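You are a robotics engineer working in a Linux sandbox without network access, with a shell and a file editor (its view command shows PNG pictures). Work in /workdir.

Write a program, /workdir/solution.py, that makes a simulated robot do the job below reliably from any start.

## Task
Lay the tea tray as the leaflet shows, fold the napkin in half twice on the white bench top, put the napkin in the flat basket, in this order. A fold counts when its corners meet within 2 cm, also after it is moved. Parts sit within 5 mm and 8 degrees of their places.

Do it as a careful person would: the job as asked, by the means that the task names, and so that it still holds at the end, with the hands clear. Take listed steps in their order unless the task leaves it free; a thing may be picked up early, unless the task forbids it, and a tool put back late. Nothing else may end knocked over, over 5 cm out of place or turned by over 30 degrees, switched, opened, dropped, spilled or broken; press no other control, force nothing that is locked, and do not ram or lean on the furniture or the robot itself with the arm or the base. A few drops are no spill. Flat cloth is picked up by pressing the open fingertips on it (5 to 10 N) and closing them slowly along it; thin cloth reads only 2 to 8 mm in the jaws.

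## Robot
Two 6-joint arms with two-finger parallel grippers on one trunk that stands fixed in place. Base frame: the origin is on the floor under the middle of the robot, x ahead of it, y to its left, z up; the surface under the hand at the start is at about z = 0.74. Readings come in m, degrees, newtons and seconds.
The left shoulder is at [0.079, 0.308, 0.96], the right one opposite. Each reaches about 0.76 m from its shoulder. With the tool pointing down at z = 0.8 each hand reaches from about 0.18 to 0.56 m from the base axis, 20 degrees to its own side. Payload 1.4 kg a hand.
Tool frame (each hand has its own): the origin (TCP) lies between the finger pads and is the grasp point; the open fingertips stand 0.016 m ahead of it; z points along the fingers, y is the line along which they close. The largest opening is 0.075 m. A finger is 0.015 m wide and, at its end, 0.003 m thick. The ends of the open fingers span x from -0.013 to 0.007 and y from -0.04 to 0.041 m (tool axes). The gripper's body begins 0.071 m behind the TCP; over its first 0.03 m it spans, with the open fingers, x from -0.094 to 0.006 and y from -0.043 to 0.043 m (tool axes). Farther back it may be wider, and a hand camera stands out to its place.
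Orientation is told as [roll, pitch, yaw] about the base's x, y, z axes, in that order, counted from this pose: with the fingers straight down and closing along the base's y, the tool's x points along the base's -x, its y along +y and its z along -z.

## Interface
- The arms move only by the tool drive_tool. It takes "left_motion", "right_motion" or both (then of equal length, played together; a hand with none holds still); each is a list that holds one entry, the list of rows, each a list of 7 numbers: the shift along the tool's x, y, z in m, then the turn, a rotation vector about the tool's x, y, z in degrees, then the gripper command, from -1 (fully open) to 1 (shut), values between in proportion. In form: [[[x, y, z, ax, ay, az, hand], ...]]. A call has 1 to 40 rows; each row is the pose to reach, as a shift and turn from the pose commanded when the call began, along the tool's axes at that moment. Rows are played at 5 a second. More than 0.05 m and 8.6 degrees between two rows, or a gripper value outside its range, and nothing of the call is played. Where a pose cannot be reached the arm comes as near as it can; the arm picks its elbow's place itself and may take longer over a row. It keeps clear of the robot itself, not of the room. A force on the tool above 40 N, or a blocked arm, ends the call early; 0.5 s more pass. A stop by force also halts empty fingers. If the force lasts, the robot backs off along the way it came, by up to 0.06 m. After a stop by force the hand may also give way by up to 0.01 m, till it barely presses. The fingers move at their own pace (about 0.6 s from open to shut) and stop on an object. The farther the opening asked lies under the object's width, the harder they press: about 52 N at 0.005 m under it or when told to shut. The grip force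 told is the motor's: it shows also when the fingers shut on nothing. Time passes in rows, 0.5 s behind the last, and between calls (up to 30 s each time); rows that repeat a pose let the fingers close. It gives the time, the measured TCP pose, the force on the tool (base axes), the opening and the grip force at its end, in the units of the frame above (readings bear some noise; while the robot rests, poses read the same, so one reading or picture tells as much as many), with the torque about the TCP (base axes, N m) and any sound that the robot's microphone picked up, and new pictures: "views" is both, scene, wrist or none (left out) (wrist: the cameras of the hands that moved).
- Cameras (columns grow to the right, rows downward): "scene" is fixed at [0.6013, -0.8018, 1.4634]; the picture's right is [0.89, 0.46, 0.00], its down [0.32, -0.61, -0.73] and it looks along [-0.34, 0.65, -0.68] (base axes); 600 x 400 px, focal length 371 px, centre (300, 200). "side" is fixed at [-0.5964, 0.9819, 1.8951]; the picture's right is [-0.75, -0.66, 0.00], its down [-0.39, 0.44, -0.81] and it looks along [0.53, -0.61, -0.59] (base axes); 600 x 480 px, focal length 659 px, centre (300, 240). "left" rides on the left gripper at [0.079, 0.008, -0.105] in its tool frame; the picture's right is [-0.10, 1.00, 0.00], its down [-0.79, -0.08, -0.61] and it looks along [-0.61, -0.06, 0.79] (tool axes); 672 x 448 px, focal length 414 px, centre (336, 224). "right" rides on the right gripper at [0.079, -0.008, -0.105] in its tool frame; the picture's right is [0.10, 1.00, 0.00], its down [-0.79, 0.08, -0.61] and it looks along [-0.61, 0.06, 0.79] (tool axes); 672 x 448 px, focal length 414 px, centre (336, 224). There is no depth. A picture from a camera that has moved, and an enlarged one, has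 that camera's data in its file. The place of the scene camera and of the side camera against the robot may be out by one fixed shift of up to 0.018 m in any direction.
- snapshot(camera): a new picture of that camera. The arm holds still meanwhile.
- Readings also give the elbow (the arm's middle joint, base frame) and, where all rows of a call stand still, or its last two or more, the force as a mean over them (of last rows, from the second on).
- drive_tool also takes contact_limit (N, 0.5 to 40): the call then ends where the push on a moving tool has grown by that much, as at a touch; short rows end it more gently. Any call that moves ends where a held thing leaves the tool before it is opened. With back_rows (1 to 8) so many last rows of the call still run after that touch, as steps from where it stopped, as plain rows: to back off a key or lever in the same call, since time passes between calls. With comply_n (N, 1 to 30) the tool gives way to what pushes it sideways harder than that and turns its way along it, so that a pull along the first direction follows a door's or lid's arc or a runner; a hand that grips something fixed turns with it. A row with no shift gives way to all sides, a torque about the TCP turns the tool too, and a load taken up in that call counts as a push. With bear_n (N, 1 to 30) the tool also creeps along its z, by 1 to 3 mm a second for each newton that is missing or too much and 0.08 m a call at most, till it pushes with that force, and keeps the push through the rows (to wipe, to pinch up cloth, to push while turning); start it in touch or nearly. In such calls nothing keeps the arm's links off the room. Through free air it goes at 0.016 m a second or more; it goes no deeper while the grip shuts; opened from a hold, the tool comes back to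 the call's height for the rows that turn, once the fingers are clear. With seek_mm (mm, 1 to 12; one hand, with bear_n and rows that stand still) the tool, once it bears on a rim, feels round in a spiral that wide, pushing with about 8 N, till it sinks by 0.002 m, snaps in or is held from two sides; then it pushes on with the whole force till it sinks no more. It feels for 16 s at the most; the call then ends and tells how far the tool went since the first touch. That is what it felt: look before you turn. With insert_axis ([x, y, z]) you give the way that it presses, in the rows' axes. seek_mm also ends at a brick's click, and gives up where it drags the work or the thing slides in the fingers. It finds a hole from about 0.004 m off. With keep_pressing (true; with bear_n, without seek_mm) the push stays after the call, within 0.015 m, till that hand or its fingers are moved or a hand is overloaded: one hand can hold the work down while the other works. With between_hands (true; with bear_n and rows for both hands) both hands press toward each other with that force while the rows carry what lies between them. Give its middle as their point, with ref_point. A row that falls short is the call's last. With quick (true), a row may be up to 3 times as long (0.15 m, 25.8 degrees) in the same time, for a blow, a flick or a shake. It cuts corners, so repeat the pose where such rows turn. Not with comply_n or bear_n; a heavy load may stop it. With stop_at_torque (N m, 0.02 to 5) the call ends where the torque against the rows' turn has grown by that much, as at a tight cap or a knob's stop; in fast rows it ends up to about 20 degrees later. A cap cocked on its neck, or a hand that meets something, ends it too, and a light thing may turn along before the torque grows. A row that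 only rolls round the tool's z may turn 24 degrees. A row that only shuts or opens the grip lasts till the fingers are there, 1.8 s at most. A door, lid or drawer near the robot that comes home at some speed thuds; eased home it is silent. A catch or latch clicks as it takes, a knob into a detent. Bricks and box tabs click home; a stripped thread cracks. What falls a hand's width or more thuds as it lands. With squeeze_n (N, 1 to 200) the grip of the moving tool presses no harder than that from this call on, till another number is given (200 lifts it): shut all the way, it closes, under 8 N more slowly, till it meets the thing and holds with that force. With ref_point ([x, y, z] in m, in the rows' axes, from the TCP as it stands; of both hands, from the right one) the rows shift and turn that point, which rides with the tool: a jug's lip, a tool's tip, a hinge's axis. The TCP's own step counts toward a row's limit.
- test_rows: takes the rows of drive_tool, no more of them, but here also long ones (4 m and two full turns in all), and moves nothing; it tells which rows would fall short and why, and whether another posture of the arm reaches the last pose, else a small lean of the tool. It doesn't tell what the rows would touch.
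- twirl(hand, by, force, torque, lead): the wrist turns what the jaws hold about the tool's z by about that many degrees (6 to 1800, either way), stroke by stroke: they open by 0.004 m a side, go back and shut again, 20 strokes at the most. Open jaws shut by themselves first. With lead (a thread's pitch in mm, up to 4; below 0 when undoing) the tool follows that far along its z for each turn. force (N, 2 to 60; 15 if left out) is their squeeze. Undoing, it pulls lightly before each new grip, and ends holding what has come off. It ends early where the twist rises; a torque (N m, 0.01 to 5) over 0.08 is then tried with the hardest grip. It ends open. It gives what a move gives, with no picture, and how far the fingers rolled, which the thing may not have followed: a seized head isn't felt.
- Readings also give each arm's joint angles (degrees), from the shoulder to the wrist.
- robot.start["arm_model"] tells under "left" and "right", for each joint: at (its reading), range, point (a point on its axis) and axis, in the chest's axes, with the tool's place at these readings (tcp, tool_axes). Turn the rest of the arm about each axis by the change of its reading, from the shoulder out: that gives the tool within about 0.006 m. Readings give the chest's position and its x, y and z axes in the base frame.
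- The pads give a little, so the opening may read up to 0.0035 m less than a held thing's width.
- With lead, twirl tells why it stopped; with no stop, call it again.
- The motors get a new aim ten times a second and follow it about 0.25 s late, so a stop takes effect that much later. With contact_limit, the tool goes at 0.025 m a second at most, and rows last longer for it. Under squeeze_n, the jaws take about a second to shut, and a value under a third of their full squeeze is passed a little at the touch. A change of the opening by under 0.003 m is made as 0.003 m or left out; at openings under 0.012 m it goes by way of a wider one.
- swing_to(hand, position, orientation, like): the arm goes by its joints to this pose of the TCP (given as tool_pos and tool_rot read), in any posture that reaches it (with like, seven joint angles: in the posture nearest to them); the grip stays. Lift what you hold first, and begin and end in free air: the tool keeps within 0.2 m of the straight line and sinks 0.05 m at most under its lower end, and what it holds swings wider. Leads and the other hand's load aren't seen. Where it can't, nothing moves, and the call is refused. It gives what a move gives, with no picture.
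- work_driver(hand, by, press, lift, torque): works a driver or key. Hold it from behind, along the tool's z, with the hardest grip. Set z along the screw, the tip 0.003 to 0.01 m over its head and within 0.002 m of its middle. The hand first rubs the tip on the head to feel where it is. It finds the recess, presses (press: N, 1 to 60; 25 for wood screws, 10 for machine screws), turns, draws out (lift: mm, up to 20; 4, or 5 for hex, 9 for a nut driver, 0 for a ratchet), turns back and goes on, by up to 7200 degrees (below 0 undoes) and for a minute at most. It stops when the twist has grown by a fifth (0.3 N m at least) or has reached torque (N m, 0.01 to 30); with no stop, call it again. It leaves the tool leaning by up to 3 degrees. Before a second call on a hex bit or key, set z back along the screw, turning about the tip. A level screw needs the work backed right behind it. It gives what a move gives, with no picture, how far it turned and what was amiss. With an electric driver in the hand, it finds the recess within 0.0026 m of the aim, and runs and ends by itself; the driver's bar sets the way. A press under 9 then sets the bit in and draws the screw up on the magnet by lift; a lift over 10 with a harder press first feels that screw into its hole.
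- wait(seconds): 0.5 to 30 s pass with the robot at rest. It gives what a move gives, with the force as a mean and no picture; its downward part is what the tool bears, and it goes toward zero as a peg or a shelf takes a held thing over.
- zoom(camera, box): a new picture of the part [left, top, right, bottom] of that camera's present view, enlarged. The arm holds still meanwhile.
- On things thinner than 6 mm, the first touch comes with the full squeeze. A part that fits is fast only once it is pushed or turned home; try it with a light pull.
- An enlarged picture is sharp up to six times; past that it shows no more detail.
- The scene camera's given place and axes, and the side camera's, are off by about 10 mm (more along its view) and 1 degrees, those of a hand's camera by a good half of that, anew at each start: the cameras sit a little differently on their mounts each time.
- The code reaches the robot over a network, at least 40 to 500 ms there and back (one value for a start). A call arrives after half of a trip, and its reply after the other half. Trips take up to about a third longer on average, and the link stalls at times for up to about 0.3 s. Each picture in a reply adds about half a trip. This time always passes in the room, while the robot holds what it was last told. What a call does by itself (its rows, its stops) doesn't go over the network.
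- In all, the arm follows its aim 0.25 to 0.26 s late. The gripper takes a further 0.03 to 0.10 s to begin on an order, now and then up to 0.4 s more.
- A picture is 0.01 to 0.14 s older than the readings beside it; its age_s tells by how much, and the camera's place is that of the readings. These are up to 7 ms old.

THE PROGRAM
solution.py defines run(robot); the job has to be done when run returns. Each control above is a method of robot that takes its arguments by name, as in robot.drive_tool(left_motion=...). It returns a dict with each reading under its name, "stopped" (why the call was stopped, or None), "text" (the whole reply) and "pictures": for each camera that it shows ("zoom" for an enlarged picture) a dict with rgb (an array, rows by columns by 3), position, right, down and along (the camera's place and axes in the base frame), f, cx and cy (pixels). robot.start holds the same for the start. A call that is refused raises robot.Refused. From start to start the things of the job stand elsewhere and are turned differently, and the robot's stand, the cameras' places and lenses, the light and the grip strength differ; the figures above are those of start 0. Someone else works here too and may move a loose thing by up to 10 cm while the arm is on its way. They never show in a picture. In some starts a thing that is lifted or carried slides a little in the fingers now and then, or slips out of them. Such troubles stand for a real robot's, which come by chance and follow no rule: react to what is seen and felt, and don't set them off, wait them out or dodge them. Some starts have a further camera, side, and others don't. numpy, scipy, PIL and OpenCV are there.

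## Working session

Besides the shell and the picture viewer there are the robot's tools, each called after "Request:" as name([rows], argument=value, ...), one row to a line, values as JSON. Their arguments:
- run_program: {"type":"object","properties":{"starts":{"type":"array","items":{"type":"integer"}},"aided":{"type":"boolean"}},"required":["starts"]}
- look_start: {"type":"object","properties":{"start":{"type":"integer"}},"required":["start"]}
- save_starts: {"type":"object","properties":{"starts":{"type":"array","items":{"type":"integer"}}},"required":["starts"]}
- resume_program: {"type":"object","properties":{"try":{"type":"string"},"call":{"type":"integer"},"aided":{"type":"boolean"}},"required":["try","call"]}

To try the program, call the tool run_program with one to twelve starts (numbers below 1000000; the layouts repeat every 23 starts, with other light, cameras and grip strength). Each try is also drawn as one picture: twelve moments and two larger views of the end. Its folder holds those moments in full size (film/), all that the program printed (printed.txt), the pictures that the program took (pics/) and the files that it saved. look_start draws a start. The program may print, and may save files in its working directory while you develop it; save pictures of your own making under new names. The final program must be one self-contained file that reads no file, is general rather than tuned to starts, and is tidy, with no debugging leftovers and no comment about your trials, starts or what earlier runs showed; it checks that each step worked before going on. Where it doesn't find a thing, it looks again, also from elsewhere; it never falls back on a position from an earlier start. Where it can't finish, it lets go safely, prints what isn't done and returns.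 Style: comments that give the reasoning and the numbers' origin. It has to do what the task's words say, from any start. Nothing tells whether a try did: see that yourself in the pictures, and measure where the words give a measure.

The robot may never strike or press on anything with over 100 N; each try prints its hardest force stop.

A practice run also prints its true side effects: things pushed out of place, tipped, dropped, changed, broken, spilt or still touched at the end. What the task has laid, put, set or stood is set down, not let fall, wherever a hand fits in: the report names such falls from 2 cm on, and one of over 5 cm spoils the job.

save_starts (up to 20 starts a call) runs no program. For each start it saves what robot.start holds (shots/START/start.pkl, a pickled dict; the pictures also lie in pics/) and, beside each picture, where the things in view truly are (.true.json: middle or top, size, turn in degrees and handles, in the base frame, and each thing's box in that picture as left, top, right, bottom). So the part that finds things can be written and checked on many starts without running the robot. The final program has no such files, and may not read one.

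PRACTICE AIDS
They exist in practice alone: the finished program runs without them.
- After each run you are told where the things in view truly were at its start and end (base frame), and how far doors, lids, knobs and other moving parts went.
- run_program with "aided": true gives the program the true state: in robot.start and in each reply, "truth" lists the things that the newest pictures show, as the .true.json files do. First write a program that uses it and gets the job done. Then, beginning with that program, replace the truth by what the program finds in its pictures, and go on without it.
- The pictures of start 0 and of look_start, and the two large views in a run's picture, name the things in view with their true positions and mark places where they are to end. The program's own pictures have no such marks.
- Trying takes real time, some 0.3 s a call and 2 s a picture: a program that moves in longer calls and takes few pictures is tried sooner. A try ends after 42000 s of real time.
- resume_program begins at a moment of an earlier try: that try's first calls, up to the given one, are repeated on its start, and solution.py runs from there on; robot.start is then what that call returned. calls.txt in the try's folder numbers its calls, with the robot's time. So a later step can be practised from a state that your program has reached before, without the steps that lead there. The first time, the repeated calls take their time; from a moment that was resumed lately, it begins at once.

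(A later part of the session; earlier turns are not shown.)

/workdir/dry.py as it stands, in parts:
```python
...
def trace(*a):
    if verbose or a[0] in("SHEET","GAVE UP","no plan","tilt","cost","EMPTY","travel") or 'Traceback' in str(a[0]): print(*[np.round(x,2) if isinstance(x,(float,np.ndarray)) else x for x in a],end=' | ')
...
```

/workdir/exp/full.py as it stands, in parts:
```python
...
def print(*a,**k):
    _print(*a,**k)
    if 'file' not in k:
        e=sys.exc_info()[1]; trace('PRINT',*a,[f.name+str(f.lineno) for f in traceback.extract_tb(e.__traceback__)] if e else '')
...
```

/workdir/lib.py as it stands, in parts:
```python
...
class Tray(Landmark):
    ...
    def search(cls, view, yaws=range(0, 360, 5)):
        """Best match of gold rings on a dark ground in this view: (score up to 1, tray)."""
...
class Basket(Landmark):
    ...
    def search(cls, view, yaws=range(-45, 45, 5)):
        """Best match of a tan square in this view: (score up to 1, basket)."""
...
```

```bash
cd /workdir; ls runs | tail -3; cat > t109.py <<'EOF'
import glob,re,sys
for d in sorted(glob.glob(f'runs/{sys.argv[1]}_start*')):
    if len(sys.argv)>2 and d[-3:] not in sys.argv[2:]: continue
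    on=False; row=''
    for l in open(d+'/trace.txt'):
        w=l.split()
        if len(w)<2: continue
        if w[1]=='VARIANT':
            if row: print(row)
            on=True; row=f"{d[-3:]} {'/'.join(w[3:])}:"
        elif on and 'MAX' in l:
            v=[list(map(int,m.split(','))) for m in re.findall(r'\[(-?\d+,-?\d+,-?\d+)\]',l)]; m=re.search(r'MAX (\d+)',l)[1]
            d43=','.join(str(a-b) for a,b in zip(v[3],v[2]))
            if w[1] in('packet','gripped','done','basket'): row+=f" {w[1][:3]} {m}({d43})"+(' g'+l.split('MAX')[1].split()[2] if w[1]=='gripped' else '')+(f' at{v[4][0]},{v[4][1]},{v[4][2]}' if w[1]=='basket' else '')
            else: row+=f' {w[1][:3]} {m}'
        elif on and w[1] in('EMPTY','GAVE','STOP','no','travel'): row+=' '+' '.join(w[1:7])[:40]
    if row: print(row)
EOF
python3 t109.py 046
```

```text
046_start245
046_start247
046_start250
209 u/28/5: pac 17(12,-7,1) dow 17 low 15 don 16(9,-7,1)
209 v/28/5: pac 16(9,-7,1) dow 16 low 15 don 17(15,-2,3)
209 stow: pac 17(15,-2,3) gri 20(20,-3,2) g11.0 ent 22 in 22 bas 22(-2,-22,2) at57,43,6
209 u/6/4: pac 22(22,-2,2) travel -66 40 dow 22 low 20 don 19(5,-7,17)
209 uv/3/4: pac 19(5,-7,17) travel -5 37 dow 20 low 20 low 23 don 23(6,5,17)
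210 u/20/5: pac 11(9,-7,3) dow 11 low 13 don 11(6,-11,3)
210 v/20/5: pac 11(5,-11,3) dow 11 low 15 don 11(7,-8,3)
210 stow: pac 11(8,-7,3) gri 15(11,-9,2) g2.5 ent 15 in 15 bas 14(-7,-13,1) at81,57,6
210 uv/10/7: pac 14(13,-7,1) travel -52 27 dow 14 low 27 low 28 don 27(0,-10,22)
210 diag/3/4: pac 27(0,-10,22) travel -4 0 dow 27 low 27 don 27(-1,-10,22)
212 corner/18/35: pac 14(8,-8,3) EMPTY the right hand has not
212 stow: pac 14(9,-8,3) EMPTY the right hand has not pac 14(9,-8,3) EMPTY the right hand has not pac 14(10,-8,3) EMPTY the right hand has not STOP refused: row 1 steps farther GAVE UP a hand was stopped
230 u/20/5: pac 11(7,-9,1) dow 11 low 11 don 11(4,-11,3)
230 v/20/5: pac 11(4,-11,3) no plan
230 stow: pac 11(4,-11,3) gri 15(10,-9,3) g3.0 ent 15 in 12 bas 13(-7,-11,1) at65,43,6
230 diag/3/4: pac 13(11,-7,1) travel -56 34 dow 13 low 17 don 15(1,-6,13)
230 diag/10/4: pac 15(1,-6,13) travel -11 14 dow 15 low 14 don 13(0,-4,13)
232 corner/12/35: pac 17(10,-9,2) gri 18(11,-7,1) g1.7 in 18 don 19(12,-6,1)
232 stow: pac 19(12,-9,1) gri 18(12,-8,2) g11.6 ent 20 in 24 bas 24(-6,-19,3) at66,32,6
232 diag/3/4: pac 24(19,-6,3) travel -67 34 dow 23 low 23 don 22(1,-3,20)
232 diag/3/7: pac 22(1,-3,20) travel -4 10 dow 22 low 24 don 20(1,-1,20)
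235 u/28/5: pac 12(8,-9,2) dow 12 low 12 don 12(6,-10,2)
235 v/28/5: pac 12(5,-10,2) dow 13 low 14 don 13(8,-4,3)
235 stow: pac 13(8,-4,3) gri 33(33,-2,2) g2.2 ent 42 in 38 bas 37(-1,-38,1) at75,43,6
235 uv/3/4: pac 37(38,-1,1) travel -74 16 dow 37 low 28 low 27 don 25(4,-1,16)
235 diag/3/7: pac 25(4,-1,16) travel 1 25 dow 26 low 24 don 23(11,-1,13)
239 corner/18/35: pac 14(8,-10,2) EMPTY the right hand has not
239 stow: pac 13(8,-9,2) gri 28(27,-8,1) g2.2 ent 33 in 36 bas 36(-8,-35,0) at86,39,6
239 uv/3/4: pac 36(35,-8,0) travel -78 9 dow 36 low 24 low 22 don 21(5,-9,18)
239 uv/10/7: pac 21(5,-9,18) travel -4 31 dow 22 low 24 low 21 don 19(7,0,16)
242 u/20/8: pac 13(12,-6,2) dow 13 low 12 don 12(7,-8,2)
242 v/20/8: pac 12(7,-8,2) dow 11 low 12 don 13(9,-7,3)
242 stow: pac 13(9,-7,3) gri 23(22,-9,4) g2.0 ent 26 in 27 bas 27(-8,-26,2) at82,47,6
242 diag/10/4: pac 27(26,-8,2) travel -69 25 dow 27 low 32 don 23(5,-7,20)
242 uv/10/7: pac 23(5,-7,20) travel -2 17 dow 21 low 21 low 21 don 21(9,-4,18)
245 corner/12/25: pac 15(13,-8,4) EMPTY the right hand has not
245 stow: pac 29(28,-7,4) gri 29(28,-9,2) g2.0 ent 33 in 37 bas 35(-3,-35,2) at66,39,6
245 diag/10/4: pac 35(35,-3,2) travel -86 30 dow 35 low 39 don 36(5,3,26)
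245 u/6/4: pac 36(5,3,26) travel 5 19 dow 36 low 35 don 35(7,3,24)
247 u/28/8: pac 12(5,-9,1) dow 12 low 12 don 15(2,-11,3)
247 v/28/8: pac 15(2,-11,3) dow 15 low 15 don 13(3,-7,2)
247 stow: pac 13(3,-7,2) gri 19(17,-9,5) g1.8 ent 31 in 38 bas 38(1,-38,3) at60,48,6
247 diag/3/7: pac 38(38,1,3) travel -70 28 dow 38 low 28 don 24(13,0,14)
247 u/6/4: pac 24(13,0,14) travel -2 9 dow 24 low 24 don 24(13,0,14)
250 corner/18/25: pac 16(15,-4,4) gri 29(29,-4,4) g2.4 in 28 don 28(28,3,4)
250 stow: pac 28(29,-4,4) gri 35(35,-5,4) g1.8 ent 39 in 40 bas 38(-7,-38,2) at79,56,6
250 diag/3/7: pac 38(38,-7,2) travel -62 16 dow 38 low 27 don 26(12,-4,20)
250 diag/3/4: pac 26(12,-4,20) travel 3 11 dow 25 low 24 don 24(15,-2,15)
```

```bash
cd /workdir; ls; wc -l src/*.py
```

```text
build.sh
cal1.py
cal2.py
cal3.py
cal4.py
caldata.pkl
caldata2.pkl
chk.py
crop.py
dev_util.py
dr.sh
dry.py
e1.py
e2.py
exp
fake.py
fing.pkl
fing.py
fr.py
lay.py
leaf.pkl
lib.py
mk.sh
old
pics
rp.py
runs
seq.py
sh.py
shapes.pkl
shots
show.py
shp.py
shpfit.py
shut.py
solution.py
src
start0
stops.py
sub.py
sv.py
t1.py
t10.py
t100.py
t101.py
t102.py
t103.py
t104.py
t105.py
t106.py
t107.py
t108.py
t109.py
t11.py
t12.py
t13.py
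t14.py
t15.py
t16.py
t17.py
t18.py
t19.py
t2.py
t20.py
t21.py
t22.py
t23.py
t24.py
t25.py
t26.py
t27.py
t28.py
t29.py
t3.py
t30.py
t31.py
t32.py
t33.py
t34.py
t35.py
t36.py
t4.py
t40.py
t41.py
t42.py
t43.py
t44.py
t45.py
t46.py
t47.py
t48.py
t49.py
t5.py
t50.py
t51.py
t52.py
t53.py
t54.py
t55.py
t56.py
t57.py
t58.py
t59.py
t6.py
t60.py
t61.py
t62.py
t63.py
t64.py
t65.py
t66.py
t67.py
t68.py
t69.py
t7.py
t70.py
t71.py
t72.py
t73.py
t74.py
t75.py
t76.py
t77.py
t8.py
t80.py
t81.py
t82.py
t83.py
t84.py
t85.py
t86.py
t9.py
t90.py
t91.py
t92.py
t93.py
t94.py
t95.py
t96.py
t97.py
t98.py
t99.py
tr.sh
v
vw.py
    78 src/10_geometry.py
   148 src/20_arm.py
   107 src/25_body.py
   133 src/30_view.py
   244 src/35_calibrate.py
    98 src/40_shapes.py
   227 src/45_parts.py
    40 src/47_leaflet.py
   213 src/50_room.py
   160 src/60_survey.py
   452 src/70_tray.py
   168 src/80_napkin.py
   266 src/82_pinch.py
   376 src/85_folds.py
    48 src/90_run.py
  2758 total
```

```bash
cd /workdir; cat src/85_folds.py
```

```text
# ---------------------------------------------------------------- folding the napkin
#
# The napkin is 304 mm square and limp. A flap that is turned over springs back and drags its layers apart,
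# so both folds are draped: the cloth is lifted till it hangs and is then laid down in the wanted shape.
# The tables give fingertip places in mm in a Sheet, and way, lean, tilt and spin in degrees.

def crowding(room, us, vs, sheet):
    """What it costs that a rectangle of the bench is near other things; as a last resort the cloth may brush a rim."""
    points = sheet.at(*np.moveaxis(grid_over(*np.transpose([us, vs]), 10).reshape(-1, 2, 1), 1, 0))
    gaps = [(abs(thing.local(points)[:, :2]) - half).max(axis=1) for thing, half in ((room.tray, TRAY_HALF), (room.basket, BASKET_HALF))]
    gaps += [np.linalg.norm((points - part.place)[:, :2], axis=1) - part.kind.shape.radius for part in room.parts]
    gap = np.min(gaps + [room.leaflet.distance(points)])
    return strain(max(gap, 0.008), 0.035, 0.008) + 1000 * max(0, 0.008 - gap) if gap > -0.01 else np.inf


def best_sheet(ys, price, planners):
    """The sheet that is cheapest with its price and its plans, each made by planner(sheet, limit).

    Every second place and turn is tried first, and then those round the best, or all if none will do.
    """
    xs, ways = np.arange(0.26, 0.43, 0.02), rad(np.arange(0, 41, 8))
    best, best_index, least = None, None, np.inf
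    for index in sorted(map(np.array, product(*(range(len(values)) for values in (xs, ys, ways)))), key=lambda index: (index % 2 == 0).any()):
        if best and (index % 2 == 0).any() and abs(index - best_index).max() > 1:
            continue
        sheet = min((Sheet(np.array([xs[index[0]], ys[index[1]] + nudge, BENCH]), ways[index[2]]) for nudge in (0, -0.007, 0.007)), key=price)
        cost = price(sheet)
        for planner in planners:
            cost += planner(sheet, least - cost).cost if cost < least else 0
        if cost < least:
            best, best_index, least = sheet, index, cost
    if not best:
        raise Trouble('there is no room on the bench to fold the napkin in')
    trace('SHEET', best.origin, round(np.degrees(best.way)), round(least, 1))
    return best


# First fold: both hands pinch the centre line, so that the halves hang down equally, and draw it toward the
# robot till the napkin lies behind it as a strip. Rows: v from the strip's crease, z, lean.
# The hems, 140 mm below the pinch, first graze the bench and so come to trail; a slack lay would tuck them under.
FIRST_LAY = [(223, 175, 12), (223, 145, 12), (213, 127, 12), (148, 120, 12), (108, 95, 15), (73, 60, 35), (40, 28, 38), (18, 6, 38)]
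# With 55 mm between the fingertips the ridge is high enough to be held.
RIDGE_GAP = 0.055


def first_stations(arm, line, half, strip, tilt, spin):
    def station(sheet, u, v, z, lean, leans, *more):
        return Station(sheet.pinch(arm, u - arm.sign * half, v, z, 0, lean, -tilt * np.sign(spin), spin), ((), leans, (), ()), *more)
    in_air = (12, -12, 22, -24)
    return ([station(line, 0, 0, 0, -0.3, (), RIDGE_GAP, lambda pinch: raised([pinch], 0.05)), station(line, 0, 0, 175, 0, in_air)]
            + [station(strip, 152, v, z, lean, in_air if z > 90 else (-12,)) for v, z, lean in FIRST_LAY[:-1]]
            + [station(strip, 152, *FIRST_LAY[-1], (-12,), 0.016, lambda pinch: [pinch.backed(0.05)])])


def plan_first_fold(planner, line, half, strip, limit=np.inf):
    """Each hand keeps one tilt throughout, since a change would twist the crease; it has its camera outside if it can.

    Tilted fingers press with a corner and may gather too much cloth, so a tilt is dear.
    """
    hands, extra = [], 0.0
    for arm in planner.gauges:
        best, least, price = None, limit - extra, 0.0
        for tilt, side in sorted(product((0, 8, 16, 24, 32), (1, -1)), key=lambda style: style[0] - 10 * style[1]):
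            stations, cost = first_stations(arm, line, half, strip, tilt, 90 * side * arm.sign), tilt * (tilt + 24) / 32 + 1 - side
            total = cost + planner.arrange([[station] for station in stations], least - cost).cost
            if total < least:
                best, least, price = stations, total, cost
        if not best:
            return NO_PLAN
        hands, extra = hands + [best], extra + price
    plan = planner.arrange(list(zip(*hands)), limit - extra)
    return plan._replace(cost=plan.cost + extra)


def strip_spot(planner, line, half):
    """Where the strip is best laid: in easy reach for both folds."""
    return best_sheet(line.origin[1] + np.arange(-0.06, 0.22, 0.02), partial(crowding, planner.room, (0, 305), (0, 235)),
                      [partial(plan_near_pick, planner), partial(plan_first_fold, planner, line, half)])


def first_fold(room, attempt):
    """Fold the flat napkin to a strip with its crease toward the robot."""
    cloth, square, planner = room.cloth, room.cloth.squared(0.0), Planner(room)
    left, right = cloth.middle_of_side(-square.u), cloth.middle_of_side(square.u)
    # The pinches sit 22 and 28 mm inside the side hems, and a new attempt tries 4 mm farther in; much more, and the ends flare.
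    line, half = Sheet((left + right) / 2, heading(right - left) + np.pi / 2).moved(-3, 0), apart(left, right) * 500 - 25 - 4 * attempt
    probe('flat', line, half)
    strip = strip_spot(planner, line, half)
    stages = plan_first_fold(planner, line, half, strip).stages
    for arm in room.body.arms:
        room.park(arm)
    pinch_shut(room, stages[0], RIDGE_GAP, lean_on(room, stages[0], RIDGE_GAP, 11))
    probe('pinched', line)
    move(room, [raised(stages[0], 0.012)], 0.004)
    move(room, stages[1:4], 0.014)
    move(room, stages[3:4], rows=6)
    check_cloth(stages[3])
    room.napkin = strip.moved(152, 74)
    move(room, stages[4:-1])
    move(room, stages[-1:], 0.008)
    probe('laid', strip)
    let_go(room, stages[-1])


# Second fold, taking up: the right hand grips the crease at the strip's left end and lifts it, turning so
# that the end of the strip stands on edge like a fin. The left hand can then grip the fin's free corner,
# both its layers, by their faces.
CREASE_GAP, FIN_GAP = 0.04, 0.064
FIN_LIFT = [(28, 20, 45, 10, 35, -8, -65), (50, 43, 80, 25, 45, -5, -35), (68, 58, 96, 45, 45, 0, 0)]
# Where the fin's free corner hangs, and where the corner is to be in the left hand (tool axes, from the fingertips).
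FIN_CORNER, BITE = (6, 157, 32), np.array([-0.031, 0.0, -0.012])
# Each hand's row while the strip hangs from both: v, z over the table's, way, lean, tilt, spin; and its leeway.
HANGING = {'left': ((122, 0, -90, 25, 0, -100), ((), (-10, 10, 20, 30), (12, 24), (-15,))),
           'right': ((18, -8, 5, 55, 0, 0), ((15, -15), (-10, 10), (), ()))}
HANG_HEIGHT = 305
# Price, leeway of the grip on the crease, leeway of the grip on the corner.
PICK_LEEWAYS = [(0, ((10, -10, -20), (8, -6), (), ()), ((20,), (10, -10), (), ())),
                (5, ((10, 20), (8,), (10, 20, 30), ()), ((20, -20, 40), (10, -10, -20), (), ()))]


def hanging(room, sheet, u, z, twist=0):
    """Stations that hold the strip's end level. `twist` turns the right hand toward the way that the strip is drawn."""
    stations = []
    for arm in room.body.arms:
        (v, higher, way, lean, tilt, spin), leeway = HANGING[arm.side]
        stations.append(Station(sheet.pinch(arm, u, v, z + higher, way, lean, tilt, spin + twist * (arm.sign < 0)), leeway))
    return stations


def fin_company(pinch):
    """The two pinches from which the left hand looks at the corner, and the one from which it goes in."""
    return [pinch.backed(0.085).shifted(side * pinch.axes[:, 1]) for side in (-0.03, 0.03)] + [pinch.backed(0.04)]


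def plan_pick(planner, strip, limit=np.inf):
    """The two grips are delicate, so they get their wider leeway only where the tea set leaves no other choice."""
    left, right = planner.gauges
    lifts = [Station(strip.pinch(right, *row), ((-15,), (10,), (), ())) for row in FIN_LIFT]
    corner = strip.pinch(left, *FIN_CORNER, -90, 35, 0, -130)
    rise = [Station(strip.pinch(left, 37, 128, 72, -90, 30, 0, -120), ((), (10, 20), (12, 24), ())),
            Station(strip.pinch(right, 45, 25, 110, 25, 50, 0, 0), ((-15,), (-10,), (), ()))]
    for price, crease_leeway, corner_leeway in PICK_LEEWAYS:
        crease = Station(strip.pinch(right, 19, 14, 1, 0, 20, -10, -90), crease_leeway, CREASE_GAP, partial(crease_company, CREASE_GAP))
        grip = Station(corner.shifted(-corner.axes @ BITE), corner_leeway, FIN_GAP, fin_company)
        plan = planner.arrange([[crease], [lifts[0]], [lifts[1]], [grip, lifts[2]], rise, hanging(planner.room, strip, 40, 200),
                                hanging(planner.room, strip, 20, HANG_HEIGHT)], limit - price)
        if plan.stages:
            return plan._replace(cost=plan.cost + price)
    return NO_PLAN


def plan_near_pick(planner, strip, limit):
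    """The cloth may come to lie 15 mm nearer to the trunk than it was meant to."""
    return plan_pick(planner, strip.moved(0, -15), limit)


def take_corner(room, strip, grip, fin):
    """Grip the fin's free corner with the left hand, which first looks at it from two sides."""
    views, looks = [], fin_company(grip)[:2]
    hover(room, looks[0], FIN_GAP)
    for look in looks:
        move(room, [[look]])
        room.body.settle([grip.arm], 0.002, 1)
        views.append(room.body.look(grip.arm))
    expected = strip.at(*FIN_CORNER)
    corner = raised_corner(room, views, expected, expected - fin.tips)
    corner = probe('corner', strip, corner, 2)
    if np.linalg.norm(corner - expected) > 0.045:
        raise Trouble('the end of the strip has not come up')
    grip = grip.shifted(corner - grip.tips - grip.axes @ BITE)
    move(room, [[grip.backed(0.04)], [grip]], 0.008)
    room.body.settle([grip.arm], 0.0015, 2)
    change_jaws(room, [grip], 0.012)
    shut(room, [grip])
    try:
        check_cloth([grip], 0.0014)
    except Trouble:
        change_jaws(room, [grip], FIN_GAP)
        move(room, [[grip.backed(0.085)]], 0.008)
        raise


def take_end(room, strip, attempt):
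    """Take the strip by its left end with both hands and lift it till it hangs free."""
    left, right = room.body.arms
    stages = plan_pick(Planner(room), strip).stages
    if not stages:
        raise Trouble('the hands do not reach the end of the strip')
    room.park(left)
    take_crease(room, deeper(stages[0][0], attempt), CREASE_GAP, run_up=attempt % 2)
    grip, fin = stages[3]
    move(room, stages[1:3] + [[fin]])
    room.body.settle([right], 0.002, 2)
    probe('fin', strip)
    try:
        take_corner(room, strip, grip, fin)
    except Trouble:
        # The end goes back the way it came, so that the strip lies flat for another attempt.
        room.park(left)
        move(room, [stages[2], stages[1], raised(stages[0], 0.006)], 0.008)
        let_go(room, [right.pinch])
        raise
    move(room, stages[4:], 0.014)
    check_cloth(stages[-1])
    probe('hang', strip)


# Second fold, laying: rows (u, z, twist) in a Sheet that has the strip's free end at u = 0. The end grazes the
# bench, is dragged a little so that it lies straight, and half of the strip is paid out behind it.
SECOND_LAY = [(-60, HANG_HEIGHT, 0), (-50, 280, 12), (-25, 262, 24), (43, 240, 40), (97, 198, 40), (130, 162, 36), (146, 144, 32)]
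# Then the held end goes back over the laid half, the jaws turning to lie flat: the left hand's row, the right one's.
FOLD_BACK = [((114, 122, 130, -86, 32, 0, -97), (114, 17, 127, 0, 55, 0, 0)),
             ((72, 122, 92, -82, 42, 0, -94), (76, 17, 93, 0, 52, 0, -38)),
             ((40, 122, 51, -77, 50, 0, -91), (45, 17, 56, 0, 48, 0, -68)),
             ((19, 122, 20, -75, 55, 0, -90), (24, 17, 28, 0, 45, 0, -85))]
BACK_LEEWAY = ((15, -15), (10, -10), (12, 24), ()), ((15,), (-10, -20), (), (20,))
LOWER_CORNER = (0, 138)


def plan_lay(planner, spot, limit=np.inf):
    stages = [hanging(planner.room, spot, *row) for row in SECOND_LAY]
    stages += [[Station(spot.pinch(arm, *row), leeway) for arm, row, leeway in zip(planner.gauges, rows, BACK_LEEWAY)]
               for rows in FOLD_BACK]
    stages[-1][0] = stages[-1][0]._replace(gap=0.016, company=lambda pinch: [pinch.shifted(-0.012 * UP), pinch.backed(0.05)])
    stages[-1][1] = stages[-1][1]._replace(gap=0.02, company=lambda pinch: [pinch.shifted(-0.035 * spot.v)])
    return planner.arrange(stages, limit)


def lay_spot(room):
    """Where the second fold is best made: in easy reach, and so that the packet can be drawn into the basket."""
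    planner = Planner(room)
    return best_sheet(room.basket.place[1] + np.arange(0.22, 0.46, 0.02),
                      lambda sheet: crowding(room, (-50, 185), (-15, 170), sheet) + detour(room, sheet),
                      [partial(plan, planner) for plan in (plan_stow, plan_near_pick, plan_lay)])


def second_fold(room, attempt):
    """Fold the strip to a packet that has its crease on the right, toward the basket."""
    left, right = room.body.arms
    was_moved(room, room.basket)
    strip, spot = room.cloth.near_left(room.napkin.way), lay_spot(room)
    probe('strip', strip)
    stages = plan_lay(Planner(room), spot).stages
    take_end(room, strip, attempt)
    room.napkin = spot.moved(76, 64)
    move(room, stages[:1], 0.012)
    move(room, stages[:1], rows=5)
    probe('over', spot)
    move(room, stages[1:4])
    probe('drawn', spot)
    move(room, stages[4:7])
    probe('apex', spot)
    # Halfway back the left hand's camera sees the lower corner, and the rest of the way is aimed at that.
    move(room, stages[7:9], 0.01)
    lower = expected = spot.at(*LOWER_CORNER)
    for _ in range(3):
        lower, sure = flat_corner(room, room.body.look(left), lower, spot.v - spot.u)
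        if sure:
            break
        move(room, [[pinch.shifted(lower - expected) for pinch in stages[8]]], 0.008)
    # The corner that shows is that of the outer of two layers; the aim is halfway between theirs.
    lower = lower + 0.0035 * spot.u
    lower = probe('lower', spot, lower, 0)
    lower = lower - 0.006 * spot.v
    move(room, [[pinch.shifted(lower - expected) for pinch in stage] for stage in stages[8:] + stages[-1:]], 0.008)
    probe('down', spot)
    change_jaws(room, [right.pinch.opened(0.016)], 0.02)
    move(room, [[right.pinch.shifted(0.006 * UP - 0.035 * spot.v)]], 0.008)
    last = left.pinch._replace(tips=at_height(lower - left.pinch.axes @ BITE, BENCH + 0.009))
    move(room, [[last]] * 2, 0.006)
    probe('low', spot)
    let_go(room, [last])
    move(room, [raised([left.pinch], 0.03)])


# ---------------------------------------------------------------- into the basket
#
# Hung from one pinch the packet would fall open. So it is drawn along the bench by its crease, which keeps
# the layers trailing in line, and over the basket's rim.

# The grip is near the closed corner, where it drags no layer over another: mm in from the crease and from the near side.
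PACKET_GAP, BITE_DEPTH, BITE_ALONG = 0.064, 15, 40
PILE = 3.5
# Held off its middle, the packet trails square to the basket when it is drawn this many degrees aslant.
SLANT = 26
# Rows (u, v, z, lean) in the lane. The hand overshoots, so that the trailing hems drop off the rim.
INTO_BASKET = [(0, 199, 50, 40), (0, 144, 52, 40), (0, 64, 48, 35), (0, 10, 42, 30), (8, -18, 40, 28), (1, -3, 24, 22), (0, 0, 11, 20)]


def basket_sheet(room):
    """The frame in the basket's middle whose v leads out over its left side."""
    return Sheet(room.basket.place, np.pi / 2 + wrapped(4 * room.basket.yaw) / 4)


def lane(room):
    """The frame where the pinch is to end for the packet to lie in the basket's middle; v leads back along its way."""
    square = basket_sheet(room)
    return Sheet(square.at(BITE_ALONG - 83, BITE_DEPTH - 83), square.way - rad(SLANT))


def detour(room, packet):
    """What it costs that the packet has too short a run to swing into the lane."""
    aside, run, _ = lane(room).local(packet.at(152 - BITE_DEPTH, BITE_ALONG))
    return max(0, abs(aside) - 0.6 * (run - INTO_BASKET[0][1])) / 20


def plan_stow(planner, packet, limit=np.inf, crease=152):
    right, way_in, leeway = planner.room.body.right, lane(planner.room), ((), (-10, 10), (10, 20, -10, -20), ())
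    grip = packet.pinch(right, crease - BITE_DEPTH, BITE_ALONG, 1, 90, 35, 0, 90)
    stations = [Station(grip, ((), (), (10, -10, -20), ()), PACKET_GAP, partial(crease_company, PACKET_GAP)),
                Station(packet.pinch(right, crease - BITE_DEPTH + 8, BITE_ALONG, 22, 90, 35, 0, 90), leeway)]
    stations += [Station(way_in.pinch(right, u, v, z, SLANT, lean, 0, 90), leeway) for u, v, z, lean in INTO_BASKET]
    return planner.arrange([[station] for station in stations], limit)


def unpress(room, pinches, pushes):
    move(room, [pinches], rows=3, pushes={arm: np.linspace(push, 0, 4)[1:] for arm, push in pushes.items()})


def stroke(room, start, ways, force):
    """Draw the shut fingertips over the cloth, pressing on it."""
    arm, pushes = start.arm, lean_on(room, [start], 0.0, force)
    probe('down', PROBE[0])
    for way in ways:
        aim = end = start.shifted(way)
        # Friction bends the soft wrist back, so the aim is led on till the fingertips are there.
        for _ in range(3):
            move(room, [[aim]], 0.005, pushes=pushes)
            lag = at_height(end.tips - arm.tips(), 0)
            trace('lag', lag * 1e3, arm.force)
            if np.linalg.norm(lag) < 0.002:
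                break
            aim = aim.shifted(lag)
        probe('low', PROBE[0])
    here = end.shifted(-lag)
    move(room, [[here]], rows=2, pushes=pushes)
    unpress(room, [here], pushes)
    move(room, [raised([here], 0.04)], 0.008)


def fencing(fence, gap):
    """The hand, open this far, that has its outer fingertip at the fence's place on the bench and the inner one on the packet."""
    return fence._replace(lean=-np.arcsin(PILE / 1000 / gap)).opened(gap)


def jog(room, fence, gap, travel, force):
    pushes = lean_on(room, [fencing(fence, gap)], gap, force)
    probe('down', PROBE[0])
    gaps = np.linspace(gap, gap - travel, 1 + round(travel / 0.004))[1:]
    move(room, [[fencing(fence, gap)] for gap in gaps], rows=1, gaps={fence.arm: gaps}, pushes=pushes)
    probe('low', PROBE[0])
    unpress(room, [fence.arm.pinch], pushes)
    move(room, [raised([fence.arm.pinch], 0.04)], 0.008)


def stow(room, attempt):
    """Draw the packet into the basket."""
    was_moved(room, room.basket)
    packet = room.cloth.near_left(room.napkin.way)
    crease = packet.local(room.cloth.hem(packet.at(100, BITE_ALONG), packet.u))[0]
    probe('packet', packet, crease)
    stages = plan_stow(Planner(room), packet, crease=crease).stages
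    if not stages:
        raise Trouble('the right hand does not reach the crease of the napkin')
    room.park(room.body.left)
    take_crease(room, deeper(stages[0][0], attempt), PACKET_GAP, run_up=False)
    probe('gripped', packet)
    move(room, stages[1:2], 0.008)
    move(room, stages[2:3], 0.01)
    check_cloth(stages[2])
    room.napkin = Sheet(room.basket.place, basket_sheet(room).way - np.pi / 2)
    probe('entry', basket_sheet(room))
    move(room, stages[3:-1])
    move(room, stages[-1:], 0.008)
    probe('in', basket_sheet(room))
    let_go(room, stages[-1], 0.04)
```

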